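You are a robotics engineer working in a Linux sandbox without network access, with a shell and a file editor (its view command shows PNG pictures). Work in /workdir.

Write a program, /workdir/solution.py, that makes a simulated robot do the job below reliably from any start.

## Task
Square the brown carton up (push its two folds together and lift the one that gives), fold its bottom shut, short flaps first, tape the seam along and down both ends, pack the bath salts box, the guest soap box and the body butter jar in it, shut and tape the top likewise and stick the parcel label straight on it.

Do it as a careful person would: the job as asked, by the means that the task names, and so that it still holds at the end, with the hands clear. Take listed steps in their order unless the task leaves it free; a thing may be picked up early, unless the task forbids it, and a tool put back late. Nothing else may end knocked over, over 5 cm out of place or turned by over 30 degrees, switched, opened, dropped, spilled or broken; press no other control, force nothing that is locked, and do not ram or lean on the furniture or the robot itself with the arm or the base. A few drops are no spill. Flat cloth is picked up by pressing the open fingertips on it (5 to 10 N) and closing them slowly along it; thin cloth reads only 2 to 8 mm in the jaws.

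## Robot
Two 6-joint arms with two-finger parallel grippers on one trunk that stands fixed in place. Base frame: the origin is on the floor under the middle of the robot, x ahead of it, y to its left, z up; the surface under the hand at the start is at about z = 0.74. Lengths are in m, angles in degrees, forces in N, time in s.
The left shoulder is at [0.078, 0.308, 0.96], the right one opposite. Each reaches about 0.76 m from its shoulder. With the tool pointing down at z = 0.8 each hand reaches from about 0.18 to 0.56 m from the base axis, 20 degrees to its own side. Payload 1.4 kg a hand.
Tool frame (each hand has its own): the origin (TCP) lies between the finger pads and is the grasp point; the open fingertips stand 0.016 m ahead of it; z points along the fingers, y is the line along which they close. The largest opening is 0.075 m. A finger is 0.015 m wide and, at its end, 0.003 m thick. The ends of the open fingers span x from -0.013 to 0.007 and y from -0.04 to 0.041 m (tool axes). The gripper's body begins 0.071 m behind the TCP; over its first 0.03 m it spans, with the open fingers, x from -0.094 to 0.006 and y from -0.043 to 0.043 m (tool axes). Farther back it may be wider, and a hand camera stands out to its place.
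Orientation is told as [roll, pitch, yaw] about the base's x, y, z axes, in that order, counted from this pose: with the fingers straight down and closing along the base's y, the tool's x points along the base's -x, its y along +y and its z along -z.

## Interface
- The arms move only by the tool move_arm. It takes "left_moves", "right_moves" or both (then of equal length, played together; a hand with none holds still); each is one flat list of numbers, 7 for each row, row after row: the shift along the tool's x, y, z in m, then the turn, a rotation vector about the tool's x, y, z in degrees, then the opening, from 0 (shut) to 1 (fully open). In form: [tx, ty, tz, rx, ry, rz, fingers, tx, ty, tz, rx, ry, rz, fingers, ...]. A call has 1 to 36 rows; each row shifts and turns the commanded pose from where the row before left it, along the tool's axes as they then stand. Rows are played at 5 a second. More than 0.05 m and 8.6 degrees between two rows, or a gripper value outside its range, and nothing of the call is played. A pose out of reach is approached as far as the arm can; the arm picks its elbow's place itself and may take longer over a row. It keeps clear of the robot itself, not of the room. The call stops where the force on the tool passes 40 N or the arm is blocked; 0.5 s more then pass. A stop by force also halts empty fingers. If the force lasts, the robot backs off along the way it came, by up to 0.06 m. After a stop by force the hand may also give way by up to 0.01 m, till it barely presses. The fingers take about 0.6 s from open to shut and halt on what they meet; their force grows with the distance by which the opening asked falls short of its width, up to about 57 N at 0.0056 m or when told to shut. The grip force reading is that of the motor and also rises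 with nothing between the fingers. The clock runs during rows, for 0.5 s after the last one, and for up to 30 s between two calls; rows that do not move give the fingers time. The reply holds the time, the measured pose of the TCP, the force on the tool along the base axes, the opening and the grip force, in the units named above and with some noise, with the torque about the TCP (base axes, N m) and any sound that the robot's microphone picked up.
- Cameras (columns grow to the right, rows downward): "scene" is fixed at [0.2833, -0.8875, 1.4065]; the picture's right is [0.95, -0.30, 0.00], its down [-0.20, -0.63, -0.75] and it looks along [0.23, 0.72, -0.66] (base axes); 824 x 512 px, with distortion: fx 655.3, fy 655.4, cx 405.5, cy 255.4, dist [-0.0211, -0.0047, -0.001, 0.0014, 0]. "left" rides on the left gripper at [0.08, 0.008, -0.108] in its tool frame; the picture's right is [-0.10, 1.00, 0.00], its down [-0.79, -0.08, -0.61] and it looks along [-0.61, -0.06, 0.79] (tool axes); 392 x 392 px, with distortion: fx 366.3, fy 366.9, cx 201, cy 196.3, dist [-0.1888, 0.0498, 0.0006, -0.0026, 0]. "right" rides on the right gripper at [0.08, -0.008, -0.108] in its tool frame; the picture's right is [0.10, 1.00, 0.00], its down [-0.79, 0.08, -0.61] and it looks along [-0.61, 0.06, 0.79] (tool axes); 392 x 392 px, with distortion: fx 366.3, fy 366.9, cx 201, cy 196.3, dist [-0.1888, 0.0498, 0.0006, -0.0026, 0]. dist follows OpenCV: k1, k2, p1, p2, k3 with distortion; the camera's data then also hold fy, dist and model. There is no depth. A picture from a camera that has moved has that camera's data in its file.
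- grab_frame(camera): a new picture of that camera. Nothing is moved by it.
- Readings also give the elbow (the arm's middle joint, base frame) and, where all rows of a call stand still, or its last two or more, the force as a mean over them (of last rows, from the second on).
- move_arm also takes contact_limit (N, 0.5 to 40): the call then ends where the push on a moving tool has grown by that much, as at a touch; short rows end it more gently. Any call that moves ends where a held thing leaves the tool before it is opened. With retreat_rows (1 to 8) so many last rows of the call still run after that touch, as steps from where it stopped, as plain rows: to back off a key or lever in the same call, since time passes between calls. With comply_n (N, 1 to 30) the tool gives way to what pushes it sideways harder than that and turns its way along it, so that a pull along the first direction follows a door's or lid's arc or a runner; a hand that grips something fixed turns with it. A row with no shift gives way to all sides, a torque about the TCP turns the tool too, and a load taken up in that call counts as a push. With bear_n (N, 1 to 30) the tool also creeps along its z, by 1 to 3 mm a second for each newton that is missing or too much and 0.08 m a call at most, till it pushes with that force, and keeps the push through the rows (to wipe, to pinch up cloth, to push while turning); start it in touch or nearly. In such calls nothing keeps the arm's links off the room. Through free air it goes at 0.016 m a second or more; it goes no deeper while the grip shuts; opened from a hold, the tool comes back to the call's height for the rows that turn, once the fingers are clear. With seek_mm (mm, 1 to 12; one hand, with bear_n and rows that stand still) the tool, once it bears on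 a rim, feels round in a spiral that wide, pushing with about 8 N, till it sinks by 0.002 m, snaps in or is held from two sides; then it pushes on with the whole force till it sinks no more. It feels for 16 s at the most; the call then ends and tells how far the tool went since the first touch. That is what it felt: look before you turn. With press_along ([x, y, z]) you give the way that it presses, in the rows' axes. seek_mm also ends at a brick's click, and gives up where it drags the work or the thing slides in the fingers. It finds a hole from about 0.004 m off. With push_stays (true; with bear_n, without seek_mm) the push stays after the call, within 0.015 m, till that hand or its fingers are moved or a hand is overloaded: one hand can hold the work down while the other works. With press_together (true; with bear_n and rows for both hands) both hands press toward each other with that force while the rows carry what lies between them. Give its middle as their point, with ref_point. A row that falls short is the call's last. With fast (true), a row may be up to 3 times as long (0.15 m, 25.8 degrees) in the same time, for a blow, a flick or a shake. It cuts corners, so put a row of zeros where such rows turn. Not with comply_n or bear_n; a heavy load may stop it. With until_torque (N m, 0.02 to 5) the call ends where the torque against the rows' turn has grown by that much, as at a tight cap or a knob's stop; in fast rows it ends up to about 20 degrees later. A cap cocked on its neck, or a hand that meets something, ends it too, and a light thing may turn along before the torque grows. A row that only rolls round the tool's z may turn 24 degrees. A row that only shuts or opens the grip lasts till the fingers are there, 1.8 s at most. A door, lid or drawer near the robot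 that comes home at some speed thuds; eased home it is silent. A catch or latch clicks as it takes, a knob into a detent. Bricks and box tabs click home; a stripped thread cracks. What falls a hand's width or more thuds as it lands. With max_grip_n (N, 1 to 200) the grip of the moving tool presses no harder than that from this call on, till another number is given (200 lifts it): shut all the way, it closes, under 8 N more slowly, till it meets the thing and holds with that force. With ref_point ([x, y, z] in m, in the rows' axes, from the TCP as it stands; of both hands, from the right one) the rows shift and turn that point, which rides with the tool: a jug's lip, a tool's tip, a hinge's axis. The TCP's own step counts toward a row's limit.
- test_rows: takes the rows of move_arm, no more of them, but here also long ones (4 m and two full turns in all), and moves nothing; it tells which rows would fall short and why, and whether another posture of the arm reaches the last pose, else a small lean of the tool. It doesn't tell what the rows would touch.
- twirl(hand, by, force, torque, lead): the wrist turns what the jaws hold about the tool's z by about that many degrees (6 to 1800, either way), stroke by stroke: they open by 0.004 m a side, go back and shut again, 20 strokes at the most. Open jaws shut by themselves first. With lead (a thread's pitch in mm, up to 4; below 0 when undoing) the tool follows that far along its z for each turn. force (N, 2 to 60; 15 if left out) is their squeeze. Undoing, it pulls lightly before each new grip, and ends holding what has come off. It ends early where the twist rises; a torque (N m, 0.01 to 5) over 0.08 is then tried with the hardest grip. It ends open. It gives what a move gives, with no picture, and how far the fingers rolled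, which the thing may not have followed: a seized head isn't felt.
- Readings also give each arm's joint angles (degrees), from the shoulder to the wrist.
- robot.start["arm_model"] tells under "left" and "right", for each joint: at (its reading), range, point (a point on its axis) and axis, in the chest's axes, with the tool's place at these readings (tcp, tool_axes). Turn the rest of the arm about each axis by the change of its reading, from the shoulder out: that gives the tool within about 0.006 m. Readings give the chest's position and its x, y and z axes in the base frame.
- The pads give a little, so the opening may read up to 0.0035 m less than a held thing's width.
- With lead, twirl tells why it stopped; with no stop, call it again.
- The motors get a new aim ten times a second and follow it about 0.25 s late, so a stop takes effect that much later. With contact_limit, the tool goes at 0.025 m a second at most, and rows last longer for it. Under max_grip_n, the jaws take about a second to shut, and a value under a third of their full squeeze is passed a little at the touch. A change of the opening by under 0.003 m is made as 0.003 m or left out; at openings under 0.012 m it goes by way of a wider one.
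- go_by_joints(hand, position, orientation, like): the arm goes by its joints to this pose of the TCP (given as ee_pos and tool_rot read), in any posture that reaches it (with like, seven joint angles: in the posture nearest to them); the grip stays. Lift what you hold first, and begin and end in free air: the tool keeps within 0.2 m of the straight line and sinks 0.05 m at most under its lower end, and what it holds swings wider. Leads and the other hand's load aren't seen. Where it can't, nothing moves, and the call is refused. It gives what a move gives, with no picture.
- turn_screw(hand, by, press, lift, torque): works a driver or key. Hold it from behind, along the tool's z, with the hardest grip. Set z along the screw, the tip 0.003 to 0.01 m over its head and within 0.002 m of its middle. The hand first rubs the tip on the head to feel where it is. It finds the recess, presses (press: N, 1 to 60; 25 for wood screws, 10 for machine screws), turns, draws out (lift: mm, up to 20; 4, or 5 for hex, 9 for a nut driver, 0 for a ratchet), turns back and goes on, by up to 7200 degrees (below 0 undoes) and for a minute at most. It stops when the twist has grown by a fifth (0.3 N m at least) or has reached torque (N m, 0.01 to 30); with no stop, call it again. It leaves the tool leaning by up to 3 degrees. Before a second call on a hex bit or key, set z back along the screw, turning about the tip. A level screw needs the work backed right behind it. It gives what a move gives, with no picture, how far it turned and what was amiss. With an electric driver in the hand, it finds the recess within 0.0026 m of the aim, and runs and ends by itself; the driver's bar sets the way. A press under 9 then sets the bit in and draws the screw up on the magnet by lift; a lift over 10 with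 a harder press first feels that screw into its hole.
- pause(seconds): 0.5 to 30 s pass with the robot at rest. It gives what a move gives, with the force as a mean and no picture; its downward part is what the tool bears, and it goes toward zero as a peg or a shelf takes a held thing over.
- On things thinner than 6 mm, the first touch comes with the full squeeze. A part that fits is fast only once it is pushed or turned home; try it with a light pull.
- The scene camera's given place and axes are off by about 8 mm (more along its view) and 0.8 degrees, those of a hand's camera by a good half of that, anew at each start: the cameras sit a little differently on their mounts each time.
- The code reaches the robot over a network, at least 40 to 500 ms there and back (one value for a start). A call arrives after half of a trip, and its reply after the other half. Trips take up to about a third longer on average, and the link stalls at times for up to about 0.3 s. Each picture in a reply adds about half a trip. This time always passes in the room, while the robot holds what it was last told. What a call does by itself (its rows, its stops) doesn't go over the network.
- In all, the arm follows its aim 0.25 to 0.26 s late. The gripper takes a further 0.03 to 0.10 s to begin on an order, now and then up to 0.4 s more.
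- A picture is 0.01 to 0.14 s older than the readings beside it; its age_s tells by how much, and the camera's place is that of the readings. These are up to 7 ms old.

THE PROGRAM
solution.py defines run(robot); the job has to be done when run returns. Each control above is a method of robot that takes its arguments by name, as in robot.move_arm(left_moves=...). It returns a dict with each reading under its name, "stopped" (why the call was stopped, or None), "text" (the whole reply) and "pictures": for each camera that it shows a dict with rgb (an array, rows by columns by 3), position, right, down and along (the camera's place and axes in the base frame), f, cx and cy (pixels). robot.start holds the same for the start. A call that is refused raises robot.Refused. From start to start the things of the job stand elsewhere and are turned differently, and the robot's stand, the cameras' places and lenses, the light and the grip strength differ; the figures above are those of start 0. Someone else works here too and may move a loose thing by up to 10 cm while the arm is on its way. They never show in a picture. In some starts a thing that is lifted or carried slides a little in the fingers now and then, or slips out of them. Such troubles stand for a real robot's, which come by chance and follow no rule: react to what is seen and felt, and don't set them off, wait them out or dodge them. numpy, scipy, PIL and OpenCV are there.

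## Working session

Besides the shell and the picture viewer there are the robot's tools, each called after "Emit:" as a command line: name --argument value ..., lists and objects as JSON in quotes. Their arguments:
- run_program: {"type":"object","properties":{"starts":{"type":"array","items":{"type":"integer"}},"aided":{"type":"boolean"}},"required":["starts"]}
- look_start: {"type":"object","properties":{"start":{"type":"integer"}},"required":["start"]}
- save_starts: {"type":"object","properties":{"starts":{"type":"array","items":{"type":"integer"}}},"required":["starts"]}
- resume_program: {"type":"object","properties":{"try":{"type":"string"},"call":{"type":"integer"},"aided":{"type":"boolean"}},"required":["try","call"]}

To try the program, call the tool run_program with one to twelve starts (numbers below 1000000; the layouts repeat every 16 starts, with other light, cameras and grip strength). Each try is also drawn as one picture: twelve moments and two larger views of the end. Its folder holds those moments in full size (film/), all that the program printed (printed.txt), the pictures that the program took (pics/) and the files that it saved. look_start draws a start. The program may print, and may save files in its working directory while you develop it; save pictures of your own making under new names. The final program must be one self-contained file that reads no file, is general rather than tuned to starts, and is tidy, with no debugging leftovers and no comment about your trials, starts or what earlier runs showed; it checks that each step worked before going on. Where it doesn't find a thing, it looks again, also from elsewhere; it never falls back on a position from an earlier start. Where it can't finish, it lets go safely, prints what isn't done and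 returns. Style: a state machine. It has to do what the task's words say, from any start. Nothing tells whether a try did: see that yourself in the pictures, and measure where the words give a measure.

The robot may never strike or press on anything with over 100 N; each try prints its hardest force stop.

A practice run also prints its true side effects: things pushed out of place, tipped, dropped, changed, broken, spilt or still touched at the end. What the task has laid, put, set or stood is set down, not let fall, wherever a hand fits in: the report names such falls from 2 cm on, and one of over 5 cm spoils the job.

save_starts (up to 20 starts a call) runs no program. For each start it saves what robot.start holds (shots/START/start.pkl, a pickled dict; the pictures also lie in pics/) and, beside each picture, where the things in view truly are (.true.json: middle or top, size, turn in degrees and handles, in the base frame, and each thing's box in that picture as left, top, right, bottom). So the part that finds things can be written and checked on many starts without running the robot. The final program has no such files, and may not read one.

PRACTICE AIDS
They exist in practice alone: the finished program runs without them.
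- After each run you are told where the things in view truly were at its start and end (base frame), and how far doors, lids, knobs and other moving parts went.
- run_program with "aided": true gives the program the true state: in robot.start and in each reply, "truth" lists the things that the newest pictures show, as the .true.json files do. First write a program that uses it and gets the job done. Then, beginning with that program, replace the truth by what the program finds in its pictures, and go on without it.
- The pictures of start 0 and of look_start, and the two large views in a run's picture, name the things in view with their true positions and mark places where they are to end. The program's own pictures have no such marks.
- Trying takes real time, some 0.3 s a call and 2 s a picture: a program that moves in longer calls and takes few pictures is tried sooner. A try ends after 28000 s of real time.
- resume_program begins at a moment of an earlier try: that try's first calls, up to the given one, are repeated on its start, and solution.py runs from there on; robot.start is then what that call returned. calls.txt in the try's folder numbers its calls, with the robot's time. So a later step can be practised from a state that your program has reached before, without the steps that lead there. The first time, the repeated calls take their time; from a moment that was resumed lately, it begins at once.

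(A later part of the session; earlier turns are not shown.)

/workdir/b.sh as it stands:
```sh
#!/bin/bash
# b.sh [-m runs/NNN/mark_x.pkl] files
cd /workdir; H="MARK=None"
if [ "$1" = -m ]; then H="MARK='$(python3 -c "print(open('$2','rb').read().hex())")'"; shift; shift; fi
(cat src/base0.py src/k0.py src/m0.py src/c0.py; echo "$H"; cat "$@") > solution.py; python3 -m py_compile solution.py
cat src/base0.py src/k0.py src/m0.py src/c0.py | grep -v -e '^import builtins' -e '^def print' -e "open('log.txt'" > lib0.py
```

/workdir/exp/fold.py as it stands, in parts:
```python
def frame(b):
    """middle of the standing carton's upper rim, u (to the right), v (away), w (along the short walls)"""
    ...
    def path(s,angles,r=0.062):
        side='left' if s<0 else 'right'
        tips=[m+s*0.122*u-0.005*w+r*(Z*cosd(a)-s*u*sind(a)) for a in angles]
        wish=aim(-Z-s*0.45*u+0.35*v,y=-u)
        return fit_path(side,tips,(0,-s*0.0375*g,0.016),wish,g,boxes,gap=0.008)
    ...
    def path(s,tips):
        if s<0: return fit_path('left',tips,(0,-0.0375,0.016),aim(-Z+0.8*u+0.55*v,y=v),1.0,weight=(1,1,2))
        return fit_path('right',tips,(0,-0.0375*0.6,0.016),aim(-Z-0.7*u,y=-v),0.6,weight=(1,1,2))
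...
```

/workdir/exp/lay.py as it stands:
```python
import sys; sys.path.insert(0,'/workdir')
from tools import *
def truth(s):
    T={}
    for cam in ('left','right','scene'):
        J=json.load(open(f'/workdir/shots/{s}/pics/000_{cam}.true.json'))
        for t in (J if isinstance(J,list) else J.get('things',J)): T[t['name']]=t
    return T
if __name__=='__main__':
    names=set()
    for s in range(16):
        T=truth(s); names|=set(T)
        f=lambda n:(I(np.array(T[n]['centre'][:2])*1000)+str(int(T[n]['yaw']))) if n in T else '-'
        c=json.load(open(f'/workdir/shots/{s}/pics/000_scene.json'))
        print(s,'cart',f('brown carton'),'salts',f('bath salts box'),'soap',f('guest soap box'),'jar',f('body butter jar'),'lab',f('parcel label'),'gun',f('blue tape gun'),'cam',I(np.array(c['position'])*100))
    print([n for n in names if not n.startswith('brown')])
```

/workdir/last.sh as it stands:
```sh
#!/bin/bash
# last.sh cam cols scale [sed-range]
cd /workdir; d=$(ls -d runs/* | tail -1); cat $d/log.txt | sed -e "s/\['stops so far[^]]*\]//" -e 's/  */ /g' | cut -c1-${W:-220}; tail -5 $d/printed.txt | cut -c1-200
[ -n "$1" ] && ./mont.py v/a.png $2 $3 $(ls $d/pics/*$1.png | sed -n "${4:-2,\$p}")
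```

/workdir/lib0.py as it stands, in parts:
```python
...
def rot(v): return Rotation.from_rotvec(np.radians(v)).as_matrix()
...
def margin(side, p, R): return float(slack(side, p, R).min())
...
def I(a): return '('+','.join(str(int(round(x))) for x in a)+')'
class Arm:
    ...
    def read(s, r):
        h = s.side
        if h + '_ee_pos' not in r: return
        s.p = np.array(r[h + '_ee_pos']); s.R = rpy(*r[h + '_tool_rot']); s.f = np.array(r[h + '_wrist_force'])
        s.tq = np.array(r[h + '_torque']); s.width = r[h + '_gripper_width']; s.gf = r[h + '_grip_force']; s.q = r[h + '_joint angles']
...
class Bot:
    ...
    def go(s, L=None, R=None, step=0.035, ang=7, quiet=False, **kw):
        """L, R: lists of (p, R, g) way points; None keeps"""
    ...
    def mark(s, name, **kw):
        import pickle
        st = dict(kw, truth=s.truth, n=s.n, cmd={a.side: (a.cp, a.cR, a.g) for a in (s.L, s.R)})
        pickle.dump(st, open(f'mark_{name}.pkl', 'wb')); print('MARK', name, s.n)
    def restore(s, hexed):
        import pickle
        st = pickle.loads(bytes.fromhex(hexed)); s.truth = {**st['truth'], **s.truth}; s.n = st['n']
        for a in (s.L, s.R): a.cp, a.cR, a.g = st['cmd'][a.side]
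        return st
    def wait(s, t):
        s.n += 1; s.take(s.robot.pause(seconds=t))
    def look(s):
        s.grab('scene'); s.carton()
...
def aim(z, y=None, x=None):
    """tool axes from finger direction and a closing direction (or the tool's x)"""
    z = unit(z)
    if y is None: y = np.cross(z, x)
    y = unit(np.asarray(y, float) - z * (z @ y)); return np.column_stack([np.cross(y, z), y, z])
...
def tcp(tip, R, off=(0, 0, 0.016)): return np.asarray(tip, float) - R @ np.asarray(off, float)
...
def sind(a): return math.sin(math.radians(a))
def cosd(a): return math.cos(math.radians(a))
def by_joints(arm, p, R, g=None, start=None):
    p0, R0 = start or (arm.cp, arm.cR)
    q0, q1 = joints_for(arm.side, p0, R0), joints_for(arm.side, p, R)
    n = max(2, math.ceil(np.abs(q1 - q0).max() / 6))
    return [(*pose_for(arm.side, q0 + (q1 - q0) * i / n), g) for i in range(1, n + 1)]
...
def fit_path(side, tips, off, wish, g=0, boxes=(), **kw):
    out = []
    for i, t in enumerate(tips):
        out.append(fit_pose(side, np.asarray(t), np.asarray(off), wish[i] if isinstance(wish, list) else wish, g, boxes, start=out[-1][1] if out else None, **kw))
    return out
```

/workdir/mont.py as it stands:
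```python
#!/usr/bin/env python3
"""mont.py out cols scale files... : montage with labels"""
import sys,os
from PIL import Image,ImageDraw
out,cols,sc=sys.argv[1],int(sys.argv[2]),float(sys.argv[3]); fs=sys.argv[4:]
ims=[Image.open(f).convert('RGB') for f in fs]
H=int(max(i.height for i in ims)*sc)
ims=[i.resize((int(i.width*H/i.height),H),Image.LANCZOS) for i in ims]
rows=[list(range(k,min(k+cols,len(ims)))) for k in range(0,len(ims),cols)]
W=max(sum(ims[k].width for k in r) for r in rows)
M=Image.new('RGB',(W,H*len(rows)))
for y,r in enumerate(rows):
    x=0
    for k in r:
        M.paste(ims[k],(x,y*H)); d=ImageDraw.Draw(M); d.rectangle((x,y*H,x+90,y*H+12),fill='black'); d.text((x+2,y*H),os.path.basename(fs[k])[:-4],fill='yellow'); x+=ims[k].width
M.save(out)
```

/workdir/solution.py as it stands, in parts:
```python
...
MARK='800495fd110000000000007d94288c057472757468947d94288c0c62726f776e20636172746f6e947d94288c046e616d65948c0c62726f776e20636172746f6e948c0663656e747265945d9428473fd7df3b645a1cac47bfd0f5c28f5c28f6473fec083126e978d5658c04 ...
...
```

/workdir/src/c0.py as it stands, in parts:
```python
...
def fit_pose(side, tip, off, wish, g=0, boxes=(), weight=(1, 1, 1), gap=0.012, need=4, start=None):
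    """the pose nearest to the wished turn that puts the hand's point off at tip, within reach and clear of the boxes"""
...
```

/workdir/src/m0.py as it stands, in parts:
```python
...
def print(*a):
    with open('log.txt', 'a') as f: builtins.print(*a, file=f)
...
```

View /workdir/start0/pics/000_scene.png

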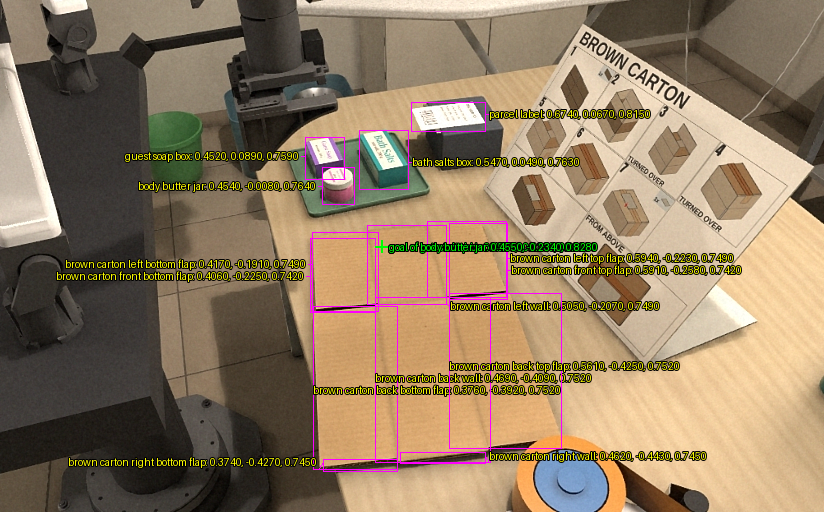

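```bash
cd /workdir && python3 exp/lay.py; python3 - <<'E'
import sys; sys.path.insert(0,'exp')
from lay import *
T=truth(5)
for n,t in T.items():
    print(n,{k:v for k,v in t.items() if k not in('name','box')})
E
cat runs/039_start5/log.txt | cut -c1-200; cat crop.py tools.py dry.py
```

```text
0 cart (499,-241)-100 salts (547,49)-89 soap (452,89)-89 jar (454,-8)-89 lab (674,67)-96 gun - cam (28,-89,141)
1 cart (507,-204)-85 salts (540,50)-90 soap (445,92)-90 jar (445,-5)-90 lab (683,56)-88 gun - cam (47,-78,157)
2 cart (509,-158)-108 salts (540,100)-90 soap (445,142)-90 jar (445,45)-90 lab (655,108)-97 gun - cam (33,80,192)
3 cart (460,-155)-90 salts (473,73)-156 soap (473,177)-156 jar (384,138)-156 lab (634,70)-90 gun - cam (6,44,166)
4 cart (441,-114)-81 salts (490,150)-90 soap (395,192)-90 jar (395,95)-90 lab (612,140)-99 gun (459,-489)-1 cam (7,42,167)
5 cart (511,-173)-94 salts (540,100)-90 soap (445,142)-90 jar (445,45)-90 lab (684,70)-90 gun - cam (14,-89,182)
6 cart (374,-185)-92 salts (440,97)-87 soap (343,133)-87 jar (349,36)-87 lab (562,106)-91 gun - cam (3,-89,177)
7 cart (410,-155)-90 salts (416,141)-5 soap (366,50)-5 jar (463,42)-5 lab (584,70)-90 gun - cam (26,-76,145)
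8 cart (489,-187)-89 salts (554,103)-86 soap (457,139)-86 jar (463,42)-86 lab (664,54)-90 gun - cam (22,-70,153)
9 cart (407,-266)-83 salts (490,0)-90 soap (395,42)-90 jar (395,-55)-90 lab (618,6)-109 gun - cam (-12,-65,145)
10 cart (408,-124)-81 salts (490,150)-90 soap (395,192)-90 jar (395,95)-90 lab (630,137)-90 gun - cam (15,-55,161)
11 cart (496,-181)-87 salts (504,71)-165 soap (520,173)-165 jar (426,149)-165 lab (678,88)-78 gun - cam (15,53,162)
12 cart (433,-267)-82 salts (490,0)-90 soap (395,42)-90 jar (395,-55)-90 lab (601,-24)-92 gun - cam (-29,54,184)
13 cart (538,-282)-82 salts (559,-7)-87 soap (462,31)-87 jar (466,-66)-87 lab (676,-39)-87 gun - cam (22,-89,141)
14 cart (510,-205)-90 salts (540,50)-90 soap (445,92)-90 jar - lab (684,20)-90 gun (541,-620)0 cam (2,48,157)
15 cart (510,-205)-90 salts (540,50)-90 soap (445,92)-90 jar (445,-5)-90 lab (684,20)-90 gun - cam (22,-83,137)
['teal parts tray', 'blue tape gun', 'toiletries tray', 'bath salts box', 'guest soap box', 'parcel label', 'carton leaflet', 'body butter jar']
brown carton {'centre': [0.511, -0.173, 0.742], 'size': [0.24, 0.101, 0.004], 'yaw': -94.0, 'tilt': 0, 'foot_top_z': [0.74, 0.743]}
bath salts box {'centre': [0.54, 0.1, 0.763], 'size': [0.12, 0.052, 0.038], 'yaw': -90.0, 'tilt': 0, 'foot_top_z': [0.744, 0.782]}
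brown carton inside {'top': [0.466, -0.17, 0.828], 'size': [0.228, 0.158], 'yaw': -94.0}
guest soap box {'centre': [0.445, 0.142, 0.759], 'size': [0.078, 0.05, 0.03], 'yaw': -90.0, 'tilt': 0, 'foot_top_z': [0.744, 0.774]}
body butter jar {'centre': [0.445, 0.045, 0.764], 'size': [0.05, 0.05, 0.04], 'yaw': -90.0, 'tilt': 0, 'foot_top_z': [0.744, 0.784]}
parcel label {'centre': [0.684, 0.07, 0.815], 'size': [0.076, 0.114, 0.0], 'yaw': -90.0, 'tilt': 0, 'foot_top_z': [0.814, 0.816]}
brown carton left bottom flap {'centre': [0.424, -0.132, 0.749], 'handles': [[0.387, -0.157, 0.75]], 'moves': 'turns', 'axis': [-0.07, -1.0, 0.03], 'pivot': [0.467, -0.135, 0.749], 'now': 0.0, 'shut_open': [90.0, 0.0]}
brown carton front bottom flap {'centre': [0.417, -0.166, 0.742], 'handles': [[0.385, -0.125, 0.742]], 'moves': 'turns', 'axis': [0.07, 1.0, 0.0], 'pivot': [0.46, -0.169, 0.742], 'now': 0.0, 'shut_open': [90.0, 0.0]}
brown carton back bottom flap {'centre': [0.406, -0.336, 0.752], 'handles': [[0.369, -0.373, 0.752]], 'moves': 'turns', 'axis': [-0.07, -1.0, 0.0], 'pivot': [0.449, -0.339, 0.752], 'now': 0.0, 'shut_open': [90.0, 0.0]}
brown carton left wall {'centre': [0.513, -0.138, 0.749], 'moves': 'turns', 'axis': [-1.0, 0.07, 0.0], 'pivot': [0.508, -0.222, 0.75], 'now': 2.0, 'shut_open': [90.0, 0.0]}
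brown carton right bottom flap {'centre': [0.408, -0.371, 0.745], 'handles': [[0.375, -0.342, 0.744]], 'moves': 'turns', 'axis': [0.07, 1.0, -0.03], 'pivot': [0.451, -0.374, 0.745], 'now': -0.0, 'shut_open': [90.0, 0.0]}
brown carton back wall {'centre': [0.5, -0.342, 0.752], 'moves': 'turns', 'axis': [-1.0, 0.07, 0.0], 'pivot': [0.492, -0.462, 0.75], 'now': 178.0, 'shut_open': [90.0, 0.0]}
brown carton right wall {'centre': [0.497, -0.377, 0.745], 'moves': 'turns', 'axis': [-1.0, 0.07, 0.0], 'pivot': [0.503, -0.292, 0.743], 'now': 2.0, 'shut_open': [90.0, 0.0]}
brown carton left top flap {'centre': [0.603, -0.144, 0.749], 'handles': [[0.638, -0.146, 0.749]], 'moves': 'turns', 'axis': [0.07, 1.0, -0.03], 'pivot': [0.56, -0.141, 0.749], 'now': 0.0, 'shut_open': [90.0, 0.0]}
brown carton front top flap {'centre': [0.605, -0.179, 0.742], 'handles': [[0.639, -0.181, 0.742]], 'moves': 'turns', 'axis': [-0.07, -1.0, 0.0], 'pivot': [0.561, -0.176, 0.742], 'now': 0.0, 'shut_open': [90.0, 0.0]}
toiletries tray {'centre': [0.49, 0.1, 0.745], 'size': [0.2, 0.21, 0.011], 'yaw': -90.0, 'tilt': 0, 'foot_top_z': [0.74, 0.751]}
   carton (373,-265,876) -84.0 90 bbf=-1 btf=1 bw=91 fbf=-1 lbf=70 ltf=1 lw=89 rbf=59 rw=89
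frame (458,-257,930) [ 0.1045 -0.9945  0.    ] [0.9956 0.0941 0.    ]
(45,-53,-72) (22,55,-80) (89,34,31) (-97,5,-23)
   carton (373,-265,876) -84.0 90 bbf=-1 btf=1 bw=91 fbf=-1 lbf=70 ltf=1 lw=89 rbf=58 rw=89
   carton (373,-265,876) -84.0 90 bbf=-1 btf=1 bw=91 fbf=-1 lbf=70 ltf=1 lw=89 rbf=58 rw=89
   carton (373,-265,876) -84.0 90 bbf=-1 btf=1 bw=91 fbf=-1 lbf=70 ltf=1 lw=89 rbf=58 rw=89
MARK ready 72
#73 t94.7 L p(399,-193,1019) e(-7,-4,4) eR(-1,1,-1) f(-4,1,4) w75 R p(521,-314,999) e(11,-1,-2) eR(0,-2,0) f(12,-3,3) w45  
   carton (374,-264,876) -89.0 90 bbf=5 btf=1 bw=90 fbf=3 lbf=70 ltf=1 lw=90 rbf=57 rw=90
#75 t95.9 L p(405,-193,1008) e(-17,-6,-1) eR(-1,4,-2) f(-2,-6,6) w75 R p(520,-318,998) e(25,-4,2) eR(-1,-6,0) f(13,-3,3) w45  
   carton (375,-262,876) -91.0 90 bbf=5 btf=1 bw=90 fbf=3 ftf=-1 lbf=70 ltf=1 lw=90 rbf=57 rw=90
#77 t97.4 L p(414,-194,986) e(-31,-9,1) eR(-2,7,-3) f(-15,5,7) w75 R p(527,-321,990) e(55,-3,17) eR(0,-14,1) f(11,-3,14) w46  
   carton (381,-261,876) -92.0 90 bbf=5 btf=5 bw=90 fbf=3 ftf=-4 lbf=70 ltf=1 lw=90 rbf=58 rw=90
#79 t98.9 L p(428,-195,966) e(-26,-11,14) eR(-2,4,-5) f(-8,0,22) w75 R p(544,-322,974) e(79,-2,33) eR(1,-22,1) f(13,-4,24) w46  
   carton (397,-262,874) -92.0 90 bbf=5 btf=16 bw=90 fbf=1 ftf=-16 lbf=70 ltf=1 lw=90 rbf=58 rw=90
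MARK long 80
   carton (370,-240,890) -98.0 93 bbf=5 btf=3 bw=90 fbf=-5 ftf=-2 lbf=71 ltf=1 lw=90 rbf=58 rw=90
#!/usr/bin/env python3
"""crop.py cam x,y,z half cols size [slice] : crops round a base-frame point from the last run's pictures"""
import sys; from tools import *
cam=sys.argv[1]; P=np.array(eval(sys.argv[2])); half=float(sys.argv[3]); cols=int(sys.argv[4]); S=int(sys.argv[5])
d=os.environ.get('RUN') or sorted(glob.glob('/workdir/runs/*'))[-1]; fs=sorted(glob.glob(f'{d}/pics/*{cam}.png'),key=lambda f:int(os.path.basename(f).split('_')[0]))
fs=eval('fs['+(sys.argv[6] if len(sys.argv)>6 else '1:')+']'); ims=[]
for f in fs:
    c=load(f); x,y=proj(c,P); r=half*c['f']/((P-c['position'])@c['along'])
    im=Image.fromarray(c['rgb']).crop((int(x-r),int(y-r*.75),int(x+r),int(y+r*.75))).resize((S,int(S*.75)),Image.BICUBIC)
    if cam!='scene': im=im.rotate(180)
    D=ImageDraw.Draw(im); D.rectangle((0,0,26,11),fill='black'); D.text((2,0),os.path.basename(f).split('_')[0],fill='yellow'); ims.append(np.array(im))
while len(ims)%cols: ims.append(ims[0]*0)
save(np.vstack([np.hstack(ims[i:i+cols]) for i in range(0,len(ims),cols)]),os.environ.get('OUT','v/a.png'))
from lib0 import *
import json,glob,os,pickle
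from PIL import Image, ImageDraw
def load(f):
    c=json.load(open(f[:-4]+'.json')); c={k:(np.array(v) if isinstance(v,list) else v) for k,v in c.items()}
    c['rgb']=np.array(Image.open(f).convert('RGB')); return c
def proj(c,P):
    d=np.asarray(P,float)-c['position']; z=d@c['along']; x=d@c['right']/z; y=d@c['down']/z
    k1,k2,p1,p2,k3=c['dist']; r2=x*x+y*y; s=1+k1*r2+k2*r2*r2
    return np.stack([c['cx']+c['f']*(x*s+2*p1*x*y+p2*(r2+2*x*x)), c['cy']+c['fy']*(y*s+p1*(r2+2*y*y)+2*p2*x*y)],-1)
def rect(c,o,u,v,ur,vr,res=0.0004,grid=0.02):
    a=np.arange(ur[0],ur[1],res); b=np.arange(vr[0],vr[1],res)
    P=np.asarray(o)+a[None,:,None]*np.asarray(u)+b[:,None,None]*np.asarray(v)
    m=proj(c,P).astype(np.float32); im=cv2.remap(c['rgb'],m[...,0],m[...,1],cv2.INTER_CUBIC)
    if grid:
        for t in np.arange(math.ceil(ur[0]/grid),ur[1]/grid):
            x=int((t*grid-ur[0])/res); im[::4,min(x,im.shape[1]-1)]=(255,255,0) if t else (255,0,0); cv2.putText(im,f'{t*grid*100:.0f}',(x+2,12),0,0.4,(0,255,255))
        for t in np.arange(math.ceil(vr[0]/grid),vr[1]/grid):
            y=int((t*grid-vr[0])/res); im[min(y,im.shape[0]-1),::4]=(255,255,0) if t else (255,0,0); cv2.putText(im,f'{t*grid*100:.0f}',(2,y-2),0,0.4,(0,255,255))
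    return im
def save(im,f='v/a.png'): Image.fromarray(im).save(f)
def tri(obs):
    cams=[(load(f),np.array(p,float)) for f,p in obs]
    r=least_squares(lambda P:np.concatenate([proj(c,P)-p for c,p in cams]),[0.3,0,0.8]); return r.x,np.abs(r.fun).max()
#!/usr/bin/env python3
"""dry run of solution.py against a perfect robot with frozen truth"""
import runpy,pickle,os,sys,numpy as np
os.makedirs('/tmp/dry',exist_ok=True); os.chdir('/tmp/dry'); open('log.txt','w')
G=runpy.run_path('/workdir/solution.py')
class Rb:
    def __init__(s):
        s.start=pickle.load(open('/workdir/shots/5/start.pkl','rb')); s.t=0
        s.P={h:[np.array(s.start[h+'_ee_pos']),G['rpy'](*s.start[h+'_tool_rot'])] for h in('left','right')}
        if G['MARK']:
            m=pickle.loads(bytes.fromhex(G['MARK'])); s.P={h:list(m['cmd'][h][:2]) for h in s.P}
        else:
            sys.path.insert(0,'/workdir/exp'); import lay; s.start['truth']=list(lay.truth(int(sys.argv[1]) if len(sys.argv)>1 else 5).values())
    def r(s):
        r=dict(s.start,text='',time=round(s.t,1),stopped=None)
        for h,(p,R) in s.P.items(): r[h+'_ee_pos']=p; r[h+'_tool_rot']=G['to_rpy'](R)
        return r
    def move_arm(s,left_moves=None,right_moves=None,**k):
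        for h,m in(('left',left_moves),('right',right_moves)):
            if m:
                for row in np.reshape(m,(-1,7)):
                    p,R=s.P[h]; s.P[h]=[p+R@row[:3],R@G['rot'](row[3:6])]
        s.t+=len(left_moves or right_moves)/35+0.8
        return s.r()
    def grab_frame(s,camera): return s.r()
    def pause(s,seconds): return s.r()
try: G['run'](Rb())
finally:
    L=open('log.txt').read().split('\n')
    for i,l in enumerate(L):
        if '!!' in l: print(l,'| before',next((x[:5] for x in L[i:] if x.startswith(('#','MARK'))),''))
```

```bash
cd /workdir && cat > exp/cr.py <<'E'
def run(robot):
    b=Bot(robot); b.restore(MARK); b.look()
    m,u,v,w=frame(b)
    A=np.column_stack([u,v,Z]); boxes=[(m+s*0.1*w,A,np.array([0.12,0.017,0.087])) for s in (-1,1)]
    b.go(L=(b.L.cp+0.05*Z-0.10*u,),R=(b.R.cp+0.04*Z+0.03*u,),quiet=True)
    E=m+0.12*u-0.025*v
    R=aim(-Z+0.15*v,y=-u)
    def at(r,z,g): return (tcp(E-r*u+z*Z,R,(0,0.0375*g,0.016)),R,g)
    b.go(R=[at(0.05,0.07,1),at(0.055,0.0,1)],step=0.015); b.look()
    b.go(R=[at(0.055,-0.03,1)],step=0.01); b.look()
    b.wait(30); b.look()
    b.go(R=[at(0.055,0.05,1)],step=0.02); b.look()
    b.go(R=[at(0.055,-0.035,1)],step=0.01); b.look()
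    for r,g in ((0.035,0.6),(0.022,0.4)):
        b.go(R=[at(0.045,-0.035,0.8),at(r,-0.035,g),at(r,-0.035,g)],step=0.005); b.look()
        b.go(R=[at(0.05,-0.03,0.9),at(0.05,0.04,0.9)],step=0.015); b.look()
    b.mark('crease')
E
./b.sh -m runs/037_start5/mark_short.pkl exp/fold.py exp/cr.py && ./dry.py
```

```text
(no output)
```

Emit:
resume_program --try "037_start5" --call 65 --aided true

```text
start 5: the program ran to its end; ended at 133 s after 20 calls; force stops 0; side effects: none; picture: runs/040_start5/film.png
truly, at the start (base frame, m): brown carton middle [0.511, -0.173, 0.742], turned -94.0 degrees; bath salts box middle [0.54, 0.1, 0.763], turned -90.0 degrees; brown carton inside top [0.466, -0.17, 0.828], turned -94.0 degrees; guest soap box middle [0.445, 0.142, 0.759], turned -90.0 degrees; body butter jar middle [0.445, 0.045, 0.764], turned -90.0 degrees; parcel label middle [0.684, 0.07, 0.815], turned -90.0 degrees; brown carton left bottom flap middle [0.424, -0.132, 0.749], turned to 0.0 degrees (shut 90.0, open 0.0); brown carton front bottom flap middle [0.417, -0.166, 0.742], turned to 0.0 degrees (shut 90.0, open 0.0); brown carton back bottom flap middle [0.406, -0.336, 0.752], turned to 0.0 degrees (shut 90.0, open 0.0); brown carton left wall middle [0.513, -0.138, 0.749], turned to 2.0 degrees (shut 90.0, open 0.0); brown carton right bottom flap middle [0.408, -0.371, 0.745], turned to -0.0 degrees (shut 90.0, open 0.0); brown carton back wall middle [0.5, -0.342, 0.752], turned to 178.0 degrees (shut 90.0, open 0.0); brown carton right wall middle [0.497, -0.377, 0.745], turned to 2.0 degrees (shut 90.0, open 0.0); brown carton left top flap middle [0.603, -0.144, 0.749], turned to 0.0 degrees (shut 90.0, open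 0.0); brown carton front top flap middle [0.605, -0.179, 0.742], turned to 0.0 degrees (shut 90.0, open 0.0); toiletries tray middle [0.49, 0.1, 0.745], turned -90.0 degrees
truly, at the end (base frame, m): brown carton middle [0.39, -0.285, 0.876], turned -79.0 degrees; body butter jar middle [0.446, 0.051, 0.764], turned -90.0 degrees; parcel label middle [0.684, 0.07, 0.815], turned -90.0 degrees; brown carton right bottom flap middle [0.492, -0.351, 0.936], turned to 72.7 degrees (shut 90.0, open 0.0); brown carton front bottom flap middle [0.389, -0.285, 0.97], turned to -0.7 degrees (shut 90.0, open 0.0); brown carton right wall middle [0.499, -0.392, 0.876], turned to 87.7 degrees (shut 90.0, open 0.0); brown carton left bottom flap middle [0.459, -0.192, 0.938], turned to 69.7 degrees (shut 90.0, open 0.0); brown carton back bottom flap middle [0.562, -0.259, 0.97], turned to -1.3 degrees (shut 90.0, open 0.0); brown carton left wall middle [0.452, -0.152, 0.876], turned to 87.7 degrees (shut 90.0, open 0.0); brown carton back wall middle [0.561, -0.259, 0.876], turned to 92.3 degrees (shut 90.0, open 0.0); brown carton right top flap middle [0.499, -0.392, 0.787], turned to -0.5 degrees (shut 90.0, open 0.0); brown carton front top flap middle [0.389, -0.285, 0.783], turned to -1.2 degrees (shut 90.0, open 0.0); brown carton left top flap middle [0.453, -0.153, 0.787], turned to 0.7 degrees (shut 90.0, open 0.0); blue tape gun middle [0.541, -0.57, 0.769], turned 0.0 degrees; toiletries tray middle [0.49, 0.1, 0.745], turned -90.0 degrees; label feeder middle [0.71, 0.07, 0.777], turned -90.0 degrees
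truly, parts that move: brown carton left bottom flap turns from 90 (shut) to 0 (open) degrees: 0 at the start, 0 to 70.4 on the way, 69.7 at the end; brown carton front bottom flap turns from 90 (shut) to 0 (open) degrees: 0 at the start, -0.7 to 0 on the way, -0.7 at the end; brown carton back bottom flap turns from 90 (shut) to 0 (open) degrees: 0 at the start, -1.4 to 0 on the way, -1.3 at the end; brown carton left wall turns from 90 (shut) to 0 (open) degrees: 2 at the start, 2 to 89.4 on the way, 87.7 at the end; brown carton right bottom flap turns from 90 (shut) to 0 (open) degrees: -0 at the start, -0 to 126.3 on the way, 72.7 at the end; brown carton back wall turns from 90 (shut) to 0 (open) degrees: 178 at the start, 90.6 to 178 on the way, 92.3 at the end; brown carton right wall turns from 90 (shut) to 0 (open) degrees: 2 at the start, 2 to 89.4 on the way, 87.7 at the end; brown carton left top flap turns from 90 (shut) to 0 (open) degrees: 0 at the start, 0 to 0.7 on the way, 0.7 at the end
```

```bash
cd /workdir && ./last.sh; ./crop.py scene 0.45,-0.26,0.92 0.22 4 340 -8:
```

```text
 carton (373,-265,876) -84.0 90 bbf=-1 btf=1 bw=91 fbf=-1 lbf=70 ltf=1 lw=89 rbf=59 rw=89
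#68 t87.2 R p(433,-359,942) e(-8,3,-1) eR(1,2,0) f(5,0,3) w75 
 carton (373,-265,876) -84.0 90 bbf=-1 btf=1 bw=91 fbf=-1 lbf=70 ltf=1 lw=89 rbf=90 rw=89
#70 t88.7 R p(436,-360,915) e(-5,2,3) eR(0,1,0) f(-1,0,6) w74 
 carton (373,-265,876) -84.0 90 bbf=-1 btf=1 bw=91 fbf=-1 lbf=70 ltf=1 lw=89 rbf=115 rw=89
 carton (374,-265,876) -84.0 90 bbf=-1 btf=1 bw=92 fbf=-1 lbf=70 ltf=1 lw=88 rbf=116 rw=88
#74 t121.0 R p(446,-362,991) e(5,0,-1) eR(0,-1,0) f(-7,0,-3) w75 
 carton (380,-272,876) -82.0 90 bbf=-1 btf=1 bw=92 fbf=-1 lbf=70 ltf=1 lw=88 rbf=70 rw=88
#76 t123.5 R p(437,-362,911) e(-4,0,3) eR(0,1,0) f(-1,0,5) w74 
 carton (380,-272,876) -82.0 90 bbf=-1 btf=1 bw=92 fbf=-1 lbf=70 ltf=1 lw=88 rbf=116 rw=88
#78 t124.8 R p(440,-364,909) e(-2,2,2) eR(1,1,0) f(-8,3,2) w45 
 carton (379,-270,876) -80.0 90 bbf=-1 btf=1 bw=92 fbf=-1 lbf=70 ltf=1 lw=88 rbf=126 rw=88
#80 t126.7 R p(447,-363,980) e(6,0,-2) eR(0,-1,0) f(-4,1,-2) w68 
 carton (383,-278,876) -79.0 90 bbf=-1 btf=1 bw=92 fbf=-1 lbf=70 ltf=1 lw=88 rbf=73 rw=88
#82 t131.1 R p(448,-401,923) e(5,-29,16) eR(-9,-1,0) f(-1,-3,23) w31 
 carton (392,-304,895) -79.0 90 bbf=-1 btf=4 bw=92 fbf=-1 ftf=-3 lbf=70 ltf=1 lw=88 rbf=117 rw=88
#84 t133.0 R p(446,-365,981) e(5,-2,-1) eR(0,-1,0) f(-6,1,-3) w68 
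 carton (390,-285,876) -79.0 90 bbf=-1 btf=1 bw=92 fbf=-1 ftf=-1 lbf=70 ltf=1 lw=88 rbf=73 rw=88
MARK crease 85
```

View /workdir/v/a.png

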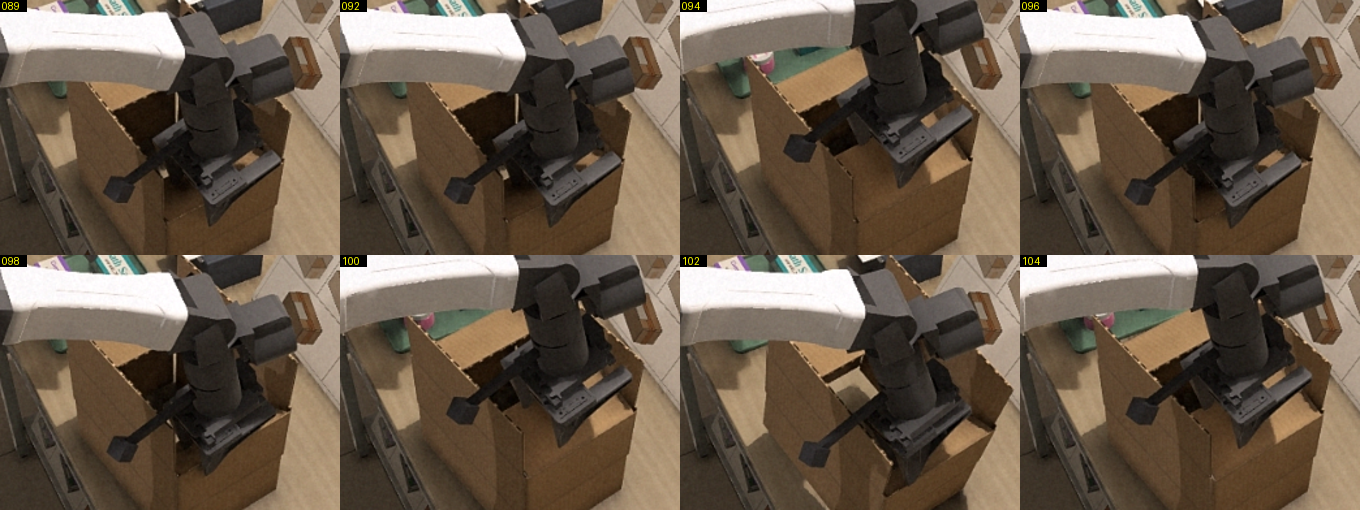

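```bash
cd /workdir
cat > exp/br.py <<'E'
def bridge_pose(m,u,v,dz,dv=0.03):
    off=np.array([-0.051,0,-0.021])
    R0=aim(-0.652*u-0.758*Z,x=-0.758*u+0.652*Z); best=None
    for a in range(0,50,3):
        for y in (0,-8,-16):
            R=rot(y*Z)@rot(a*u)@R0; 
            if R[:,2]@v<0 and a: R=rot(y*Z)@rot(-a*u)@R0
            if min(margin('right',m+dv*v+z*Z-R@off,R) for z in (0,0.06))>3:
                if dz>0.05: print('bridge',a,y)
                return m+dv*v+dz*Z-R@off,R,0
def fold_long(b):
    m,u,v,w=frame(b); print('frame',I(m*1000),u,w)
    def at(s,a,r=0.065,du=0.055): return m+0.003*Z+s*0.089*v+s*du*u+r*(Z*cosd(a)-s*v*sind(a))
    def path(s,tips):
        if s<0: return fit_path('left',tips,(0,-0.0375*.6,0.016),aim(-Z+0.8*u+0.55*v,y=v),.6,weight=(1,1,2))
        return fit_path('right',tips,(0,-0.0375*0.6,0.016),aim(-Z-0.7*u,y=-v),0.6,weight=(1,1,2))
    l=path(-1,[m-0.12*v-0.1*u+0.12*Z,at(-1,-20)+0.05*Z,at(-1,-20)])
    b.go(L=(b.L.cp+0.05*Z-0.08*u-0.03*v,),R=(b.R.cp+0.05*Z+0.03*u-0.02*v,),quiet=True)
    b.go(L=by_joints(b.L,*l[0]),quiet=True)
    p,R,g=bridge_pose(m,u,v,0.06)
    b.go(R=by_joints(b.R,p+0.06*Z+0.03*u,R,0)+[(p,R)],quiet=True); b.look()
    b.go(R=bridge_pose(m,u,v,0.01),step=0.015); b.look()
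    b.go(R=bridge_pose(m,u,v,-0.006),step=0.01); b.look()
    b.mark('bridged')
    b.go(L=l[1:],quiet=True); b.look()
    def do(s,A,**k):
        W=path(s,[at(s,a) for a in A]); b.go(**{'L' if s<0 else 'R':W},step=0.01,**k); b.look()
    do(-1,(0,15)); do(-1,(30,42))
    b.go(R=[(b.R.cp+0.04*Z+0.03*u,),(b.R.cp+0.11*Z+0.08*u,)],quiet=True); b.look()
    do(-1,(60,75,90))
    b.mark('near')
    r=path(1,[m+0.11*u+0.03*v+0.115*Z,m+0.075*u+0.115*v+0.105*Z,at(1,-22)])
    b.go(R=by_joints(b.R,*r[0])+r[1:],quiet=True); b.look()
    do(1,(0,15,30,45)); do(1,(60,75,90))
    b.mark('long')
def run(robot):
    b=Bot(robot); b.restore(MARK); b.look()
    fold_long(b)
E
./b.sh -m runs/037_start5/mark_short.pkl exp/fold.py exp/br.py && ./dry.py; grep bridge /tmp/dry/log.txt
```

```text
  !! margin right -15 | before #71 t
  !! margin right -24 | before #83 t
  !! margin right -23 | before #87 t
bridge 0 -8
MARK bridged 74
```

```bash
cd /workdir && cat >> src/c0.py <<'E'
def shifted(arm, *ds, g=None, off=(0, 0, 0.016)):
    """the fingertips moved by each of ds, the hand leaning as far as reach needs"""
    tip = arm.cp + arm.cR @ off
    return fit_path(arm.side, [tip + d for d in ds], off, arm.cR, arm.g if g is None else g)
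E
python3 - <<'E'
s=open('/workdir/exp/br.py').read()
s=s.replace("b.go(L=(b.L.cp+0.05*Z-0.08*u-0.03*v,),R=(b.R.cp+0.05*Z+0.03*u-0.02*v,),quiet=True)","b.go(L=shifted(b.L,0.05*Z-0.08*u-0.03*v),R=shifted(b.R,0.05*Z+0.03*u-0.02*v),quiet=True)")
s=s.replace("b.go(R=by_joints(b.R,p+0.06*Z+0.03*u,R,0)+[(p,R)],quiet=True)","b.go(R=by_joints(b.R,*fit_pose('right',p+0.05*Z+0.03*u,np.zeros(3),R))+[(p,R)],quiet=True)")
s=s.replace("[(b.R.cp+0.04*Z+0.03*u,),(b.R.cp+0.11*Z+0.08*u,)]","shifted(b.R,0.04*Z+0.03*u,0.11*Z+0.08*u)")
open('/workdir/exp/br.py','w').write(s)
E
./b.sh -m runs/037_start5/mark_short.pkl exp/fold.py exp/br.py && ./dry.py
```

```text
(no output)
```

Emit:
resume_program --try "037_start5" --call 65 --aided true

```text
start 5: the program ran to its end; ended at 116 s after 25 calls; force stops 0; side effects: pc carton right bottom is still touched; pc carton front bottom is still touched; picture: runs/041_start5/film.png
truly, at the start (base frame, m): brown carton middle [0.511, -0.173, 0.742], turned -94.0 degrees; bath salts box middle [0.54, 0.1, 0.763], turned -90.0 degrees; brown carton inside top [0.466, -0.17, 0.828], turned -94.0 degrees; guest soap box middle [0.445, 0.142, 0.759], turned -90.0 degrees; body butter jar middle [0.445, 0.045, 0.764], turned -90.0 degrees; parcel label middle [0.684, 0.07, 0.815], turned -90.0 degrees; brown carton left bottom flap middle [0.424, -0.132, 0.749], turned to 0.0 degrees (shut 90.0, open 0.0); brown carton front bottom flap middle [0.417, -0.166, 0.742], turned to 0.0 degrees (shut 90.0, open 0.0); brown carton back bottom flap middle [0.406, -0.336, 0.752], turned to 0.0 degrees (shut 90.0, open 0.0); brown carton left wall middle [0.513, -0.138, 0.749], turned to 2.0 degrees (shut 90.0, open 0.0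); brown carton right bottom flap middle [0.408, -0.371, 0.745], turned to -0.0 degrees (shut 90.0, open 0.0); brown carton back wall middle [0.5, -0.342, 0.752], turned to 178.0 degrees (shut 90.0, open 0.0); brown carton right wall middle [0.497, -0.377, 0.745], turned to 2.0 degrees (shut 90.0, open 0.0); brown carton left top flap middle [0.603, -0.144, 0.749], turned to 0.0 degrees (shut 90.0, open 0.0); brown carton front top flap middle [0.605, -0.179, 0.742], turned to 0.0 degrees (shut 90.0, open 0.0); toiletries tray middle [0.49, 0.1, 0.745], turned -90.0 degrees
truly, at the end (base frame, m): brown carton middle [0.423, -0.288, 0.876], turned -99.0 degrees; bath salts box middle [0.54, 0.1, 0.763], turned -90.0 degrees; parcel label middle [0.684, 0.07, 0.815], turned -90.0 degrees; brown carton front bottom flap middle [0.423, -0.288, 0.97], turned to -0.7 degrees (shut 90.0, open 0.0); brown carton right bottom flap middle [0.497, -0.389, 0.946], turned to 58.2 degrees (shut 90.0, open 0.0); brown carton left bottom flap middle [0.519, -0.224, 0.938], turned to 70.3 degrees (shut 90.0, open 0.0); brown carton left wall middle [0.527, -0.184, 0.876], turned to 87.4 degrees (shut 90.0, open 0.0); brown carton back bottom flap middle [0.594, -0.321, 0.97], turned to -0.2 degrees (shut 90.0, open 0.0); brown carton right wall middle [0.49, -0.425, 0.876], turned to 87.4 degrees (shut 90.0, open 0.0); brown carton back wall middle [0.594, -0.321, 0.876], turned to 92.6 degrees (shut 90.0, open 0.0); brown carton left top flap middle [0.527, -0.184, 0.786], turned to 0.7 degrees (shut 90.0, open 0.0); brown carton front top flap middle [0.422, -0.287, 0.783], turned to -1.3 degrees (shut 90.0, open 0.0); brown carton right top flap middle [0.49, -0.425, 0.786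], turned to -0.4 degrees (shut 90.0, open 0.0); brown carton back top flap middle [0.593, -0.321, 0.783], turned to 1.2 degrees (shut 90.0, open 0.0); blue tape gun middle [0.541, -0.57, 0.769], turned 0.0 degrees; toiletries tray middle [0.49, 0.1, 0.745], turned -90.0 degrees
truly, parts that move: brown carton left bottom flap turns from 90 (shut) to 0 (open) degrees: 0 at the start, 0 to 91.6 on the way, 70.3 at the end; brown carton front bottom flap turns from 90 (shut) to 0 (open) degrees: 0 at the start, -1.2 to 7.2 on the way, -0.7 at the end; brown carton back bottom flap turns from 90 (shut) to 0 (open) degrees: 0 at the start, -1.4 to 0 on the way, -0.2 at the end; brown carton left wall turns from 90 (shut) to 0 (open) degrees: 2 at the start, 2 to 92.1 on the way, 87.4 at the end; brown carton right bottom flap turns from 90 (shut) to 0 (open) degrees: -0 at the start, -0 to 89.1 on the way, 58.2 at the end; brown carton back wall turns from 90 (shut) to 0 (open) degrees: 178 at the start, 87.9 to 178 on the way, 92.6 at the end; brown carton right wall turns from 90 (shut) to 0 (open) degrees: 2 at the start, 2 to 92.1 on the way, 87.4 at the end; brown carton left top flap turns from 90 (shut) to 0 (open) degrees: 0 at the start, 0 to 0.7 on the way, 0.7 at the end
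```

```bash
cd /workdir && ./last.sh; ./crop.py scene 0.45,-0.26,0.94 0.22 4 340 -12:
```

```text
 carton (373,-265,876) -84.0 90 bbf=-1 btf=1 bw=91 fbf=-1 lbf=70 ltf=1 lw=89 rbf=59 rw=89
frame (458,-257,926) [ 0.1045 -0.9945 0. ] [0.9956 0.0941 0. ]
bridge 0 -8
 carton (373,-265,876) -84.0 90 bbf=-1 btf=1 bw=91 fbf=-1 lbf=70 ltf=1 lw=89 rbf=58 rw=89
#71 t93.5 R p(486,-198,959) e(-3,3,5) eR(1,0,0) f(-1,0,5) w0 
 carton (372,-273,876) -85.0 90 bbf=-1 btf=1 bw=92 fbf=-1 lbf=75 ltf=1 lw=88 rbf=77 rw=88
#73 t94.6 R p(488,-198,945) e(-1,4,8) eR(1,0,0) f(-1,0,7) w0 
 carton (375,-274,876) -85.0 90 bbf=-1 btf=1 bw=92 fbf=-1 lbf=88 ltf=1 lw=88 rbf=87 rw=88
MARK bridged 74
 carton (375,-274,876) -85.0 90 btf=1 bw=92 fbf=-1 lbf=89 ltf=1 lw=88 rbf=87 rw=88
#77 t97.8 L p(387,-198,1014) e(-6,-5,3) eR(-2,1,0) f(-9,9,-1) w45 
 carton (379,-274,876) -86.0 90 btf=1 bw=92 fbf=5 lbf=90 ltf=1 lw=88 rbf=88 rw=88
#79 t99.3 L p(410,-199,1002) e(-9,-8,6) eR(-2,2,-1) f(-10,6,2) w45 
 carton (394,-274,876) -90.0 90 btf=1 bw=88 fbf=7 ftf=-2 lbf=92 ltf=1 lw=92 rbf=89 rw=92
 carton (401,-285,876) -97.0 90 btf=1 bw=92 fbf=1 ftf=-1 lbf=71 ltf=1 lw=88 rbf=54 rw=88
#83 t103.7 L p(443,-191,954) e(2,-2,6) eR(-1,-1,0) f(2,-7,7) w45 
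 carton (425,-287,876) -98.0 90 btf=1 bw=92 ftf=-2 lbf=70 ltf=1 lw=88 rbf=54 rw=88
MARK near 84
 carton (425,-288,876) -98.0 90 btf=2 bw=92 ftf=-2 lbf=70 ltf=1 lw=88 rbf=54 rw=88
#87 t114.1 R p(485,-313,983) e(3,3,-3) eR(1,0,0) f(9,-1,2) w45 
 carton (425,-288,876) -98.0 90 btf=2 bw=92 ftf=-2 lbf=70 ltf=1 lw=88 rbf=54 rw=88
#89 t116.0 R p(475,-313,949) e(10,7,8) eR(2,-2,-2) f(1,1,8) w44 
 carton (423,-288,876) -99.0 90 btf=1 bw=93 fbf=-1 ftf=-1 lbf=70 ltf=1 lw=87 rbf=58 rw=87
MARK long 90
```

View /workdir/v/a.png

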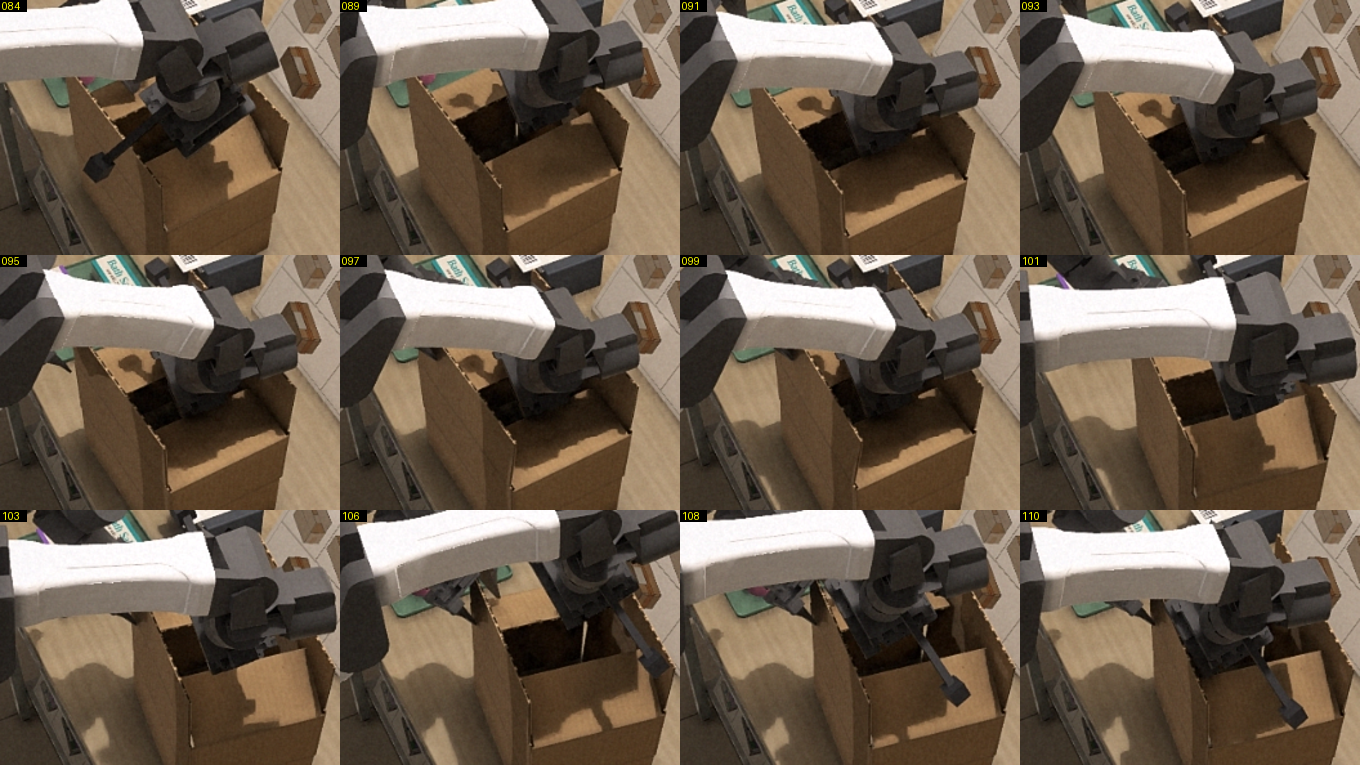

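```bash
cd /workdir
python3 - <<'E'
s=open('/workdir/exp/br.py').read()
s=s[:s.index('def fold_long')]+'''
def fold_long(b):
    m,u,v,w=frame(b); print('frame',I(m*1000),u,w)
    def at(s,a,r=0.065,du=0.03): return m+0.003*Z+s*0.089*v+s*du*u+r*(Z*cosd(a)-s*v*sind(a))
    def path(s,tips):
        if s<0: return fit_path('left',tips,(0,-0.0375*.6,0.016),aim(-Z+1.0*u+0.3*v,y=v),.6,weight=(1,1,2))
        return fit_path('right',tips,(0,-0.0375*0.6,0.016),aim(-Z-0.7*u,y=-v),0.6,weight=(1,1,2))
    b.go(R=(b.R.cp-0.015*Z,),step=0.01); b.look()
    l=path(-1,[at(-1,-15,.078)+0.05*Z,at(-1,-15,.078)])
    b.go(L=l,quiet=True); b.look()
    def do(s,A,**k):
        W=path(s,[at(s,*a) for a in A]); b.go(**{'L' if s<0 else 'R':W},step=0.01,**k); b.look()
    do(-1,((0,.078),(8,.072))); do(-1,((16,.066),(24,.06))); do(-1,((34,.055),(45,.05)))
    b.mark('half')
def run(robot):
    b=Bot(robot); b.restore(MARK); b.look()
    fold_long(b)
'''
open('/workdir/exp/br2.py','w').write(s)
E
./b.sh -m runs/041_start5/mark_bridged.pkl exp/fold.py exp/br2.py && ./dry.py
```

```text
(no output)
```

Emit:
resume_program --try "041_start5" --call 74 --aided true

```text
start 5: the program ran to its end; ended at 103 s after 11 calls; force stops 0; side effects: pc carton left bottom is still touched; pc carton front bottom is still touched; pc carton back bottom is still touched; pc carton right bottom is still touched; picture: runs/042_start5/film.png
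truly, at the start (base frame, m): brown carton middle [0.511, -0.173, 0.742], turned -94.0 degrees; bath salts box middle [0.54, 0.1, 0.763], turned -90.0 degrees; brown carton inside top [0.466, -0.17, 0.828], turned -94.0 degrees; guest soap box middle [0.445, 0.142, 0.759], turned -90.0 degrees; body butter jar middle [0.445, 0.045, 0.764], turned -90.0 degrees; parcel label middle [0.684, 0.07, 0.815], turned -90.0 degrees; brown carton left bottom flap middle [0.424, -0.132, 0.749], turned to 0.0 degrees (shut 90.0, open 0.0); brown carton front bottom flap middle [0.417, -0.166, 0.742], turned to 0.0 degrees (shut 90.0, open 0.0); brown carton back bottom flap middle [0.406, -0.336, 0.752], turned to 0.0 degrees (shut 90.0, open 0.0); brown carton left wall middle [0.513, -0.138, 0.749], turned to 2.0 degrees (shut 90.0, open 0.0); brown carton right bottom flap middle [0.408, -0.371, 0.745], turned to -0.0 degrees (shut 90.0, open 0.0); brown carton back wall middle [0.5, -0.342, 0.752], turned to 178.0 degrees (shut 90.0, open 0.0); brown carton right wall middle [0.497, -0.377, 0.745], turned to 2.0 degrees (shut 90.0, open 0.0); brown carton left top flap middle [0.603, -0.144, 0.749], turned to 0.0 degrees (shut 90.0, open 0.0); brown carton front top flap middle [0.605, -0.179, 0.742], turned to 0.0 degrees (shut 90.0, open 0.0); toiletries tray middle [0.49, 0.1, 0.745], turned -90.0 degrees
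truly, at the end (base frame, m): brown carton middle [0.392, -0.274, 0.876], turned -86.0 degrees; bath salts box middle [0.54, 0.1, 0.763], turned -90.0 degrees; brown carton inside top [0.479, -0.267, 0.92], turned -86.0 degrees; parcel label middle [0.684, 0.07, 0.815], turned -90.0 degrees; brown carton left bottom flap middle [0.472, -0.191, 0.916], turned to 98.5 degrees (shut 90.0, open 0.0); brown carton front bottom flap middle [0.396, -0.274, 0.97], turned to 3.8 degrees (shut 90.0, open 0.0); brown carton left wall middle [0.47, -0.148, 0.875], turned to 88.3 degrees (shut 90.0, open 0.0); brown carton back bottom flap middle [0.563, -0.266, 0.968], turned to 5.4 degrees (shut 90.0, open 0.0); brown carton back wall middle [0.566, -0.265, 0.874], turned to 91.7 degrees (shut 90.0, open 0.0); brown carton right bottom flap middle [0.487, -0.348, 0.919], turned to 94.4 degrees (shut 90.0, open 0.0); brown carton left top flap middle [0.468, -0.149, 0.785], turned to 0.7 degrees (shut 90.0, open 0.0); brown carton front top flap middle [0.39, -0.274, 0.783], turned to -1.1 degrees (shut 90.0, open 0.0); brown carton right wall middle [0.489, -0.391, 0.875], turned to 88.3 degrees (shut 90.0, open 0.0); brown carton right top flap middle [0.487, -0.392, 0.785], turned to -0.5 degrees (shut 90.0, open 0.0); carton leaflet middle [0.82, -0.24, 0.873], turned -90.0 degrees; toiletries tray middle [0.49, 0.1, 0.745], turned -90.0 degrees
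truly, parts that move: brown carton left bottom flap turns from 90 (shut) to 0 (open) degrees: 0 at the start, 0 to 98.5 on the way, 98.5 at the end; brown carton front bottom flap turns from 90 (shut) to 0 (open) degrees: 0 at the start, -1.1 to 3.8 on the way, 3.8 at the end; brown carton back bottom flap turns from 90 (shut) to 0 (open) degrees: 0 at the start, -1.4 to 5.4 on the way, 5.4 at the end; brown carton left wall turns from 90 (shut) to 0 (open) degrees: 2 at the start, 2 to 89.4 on the way, 88.3 at the end; brown carton right bottom flap turns from 90 (shut) to 0 (open) degrees: -0 at the start, -0 to 94.4 on the way, 94.4 at the end; brown carton back wall turns from 90 (shut) to 0 (open) degrees: 178 at the start, 90.6 to 178 on the way, 91.7 at the end; brown carton right wall turns from 90 (shut) to 0 (open) degrees: 2 at the start, 2 to 89.4 on the way, 88.3 at the end; brown carton left top flap turns from 90 (shut) to 0 (open) degrees: 0 at the start, 0 to 0.7 on the way, 0.7 at the end
```

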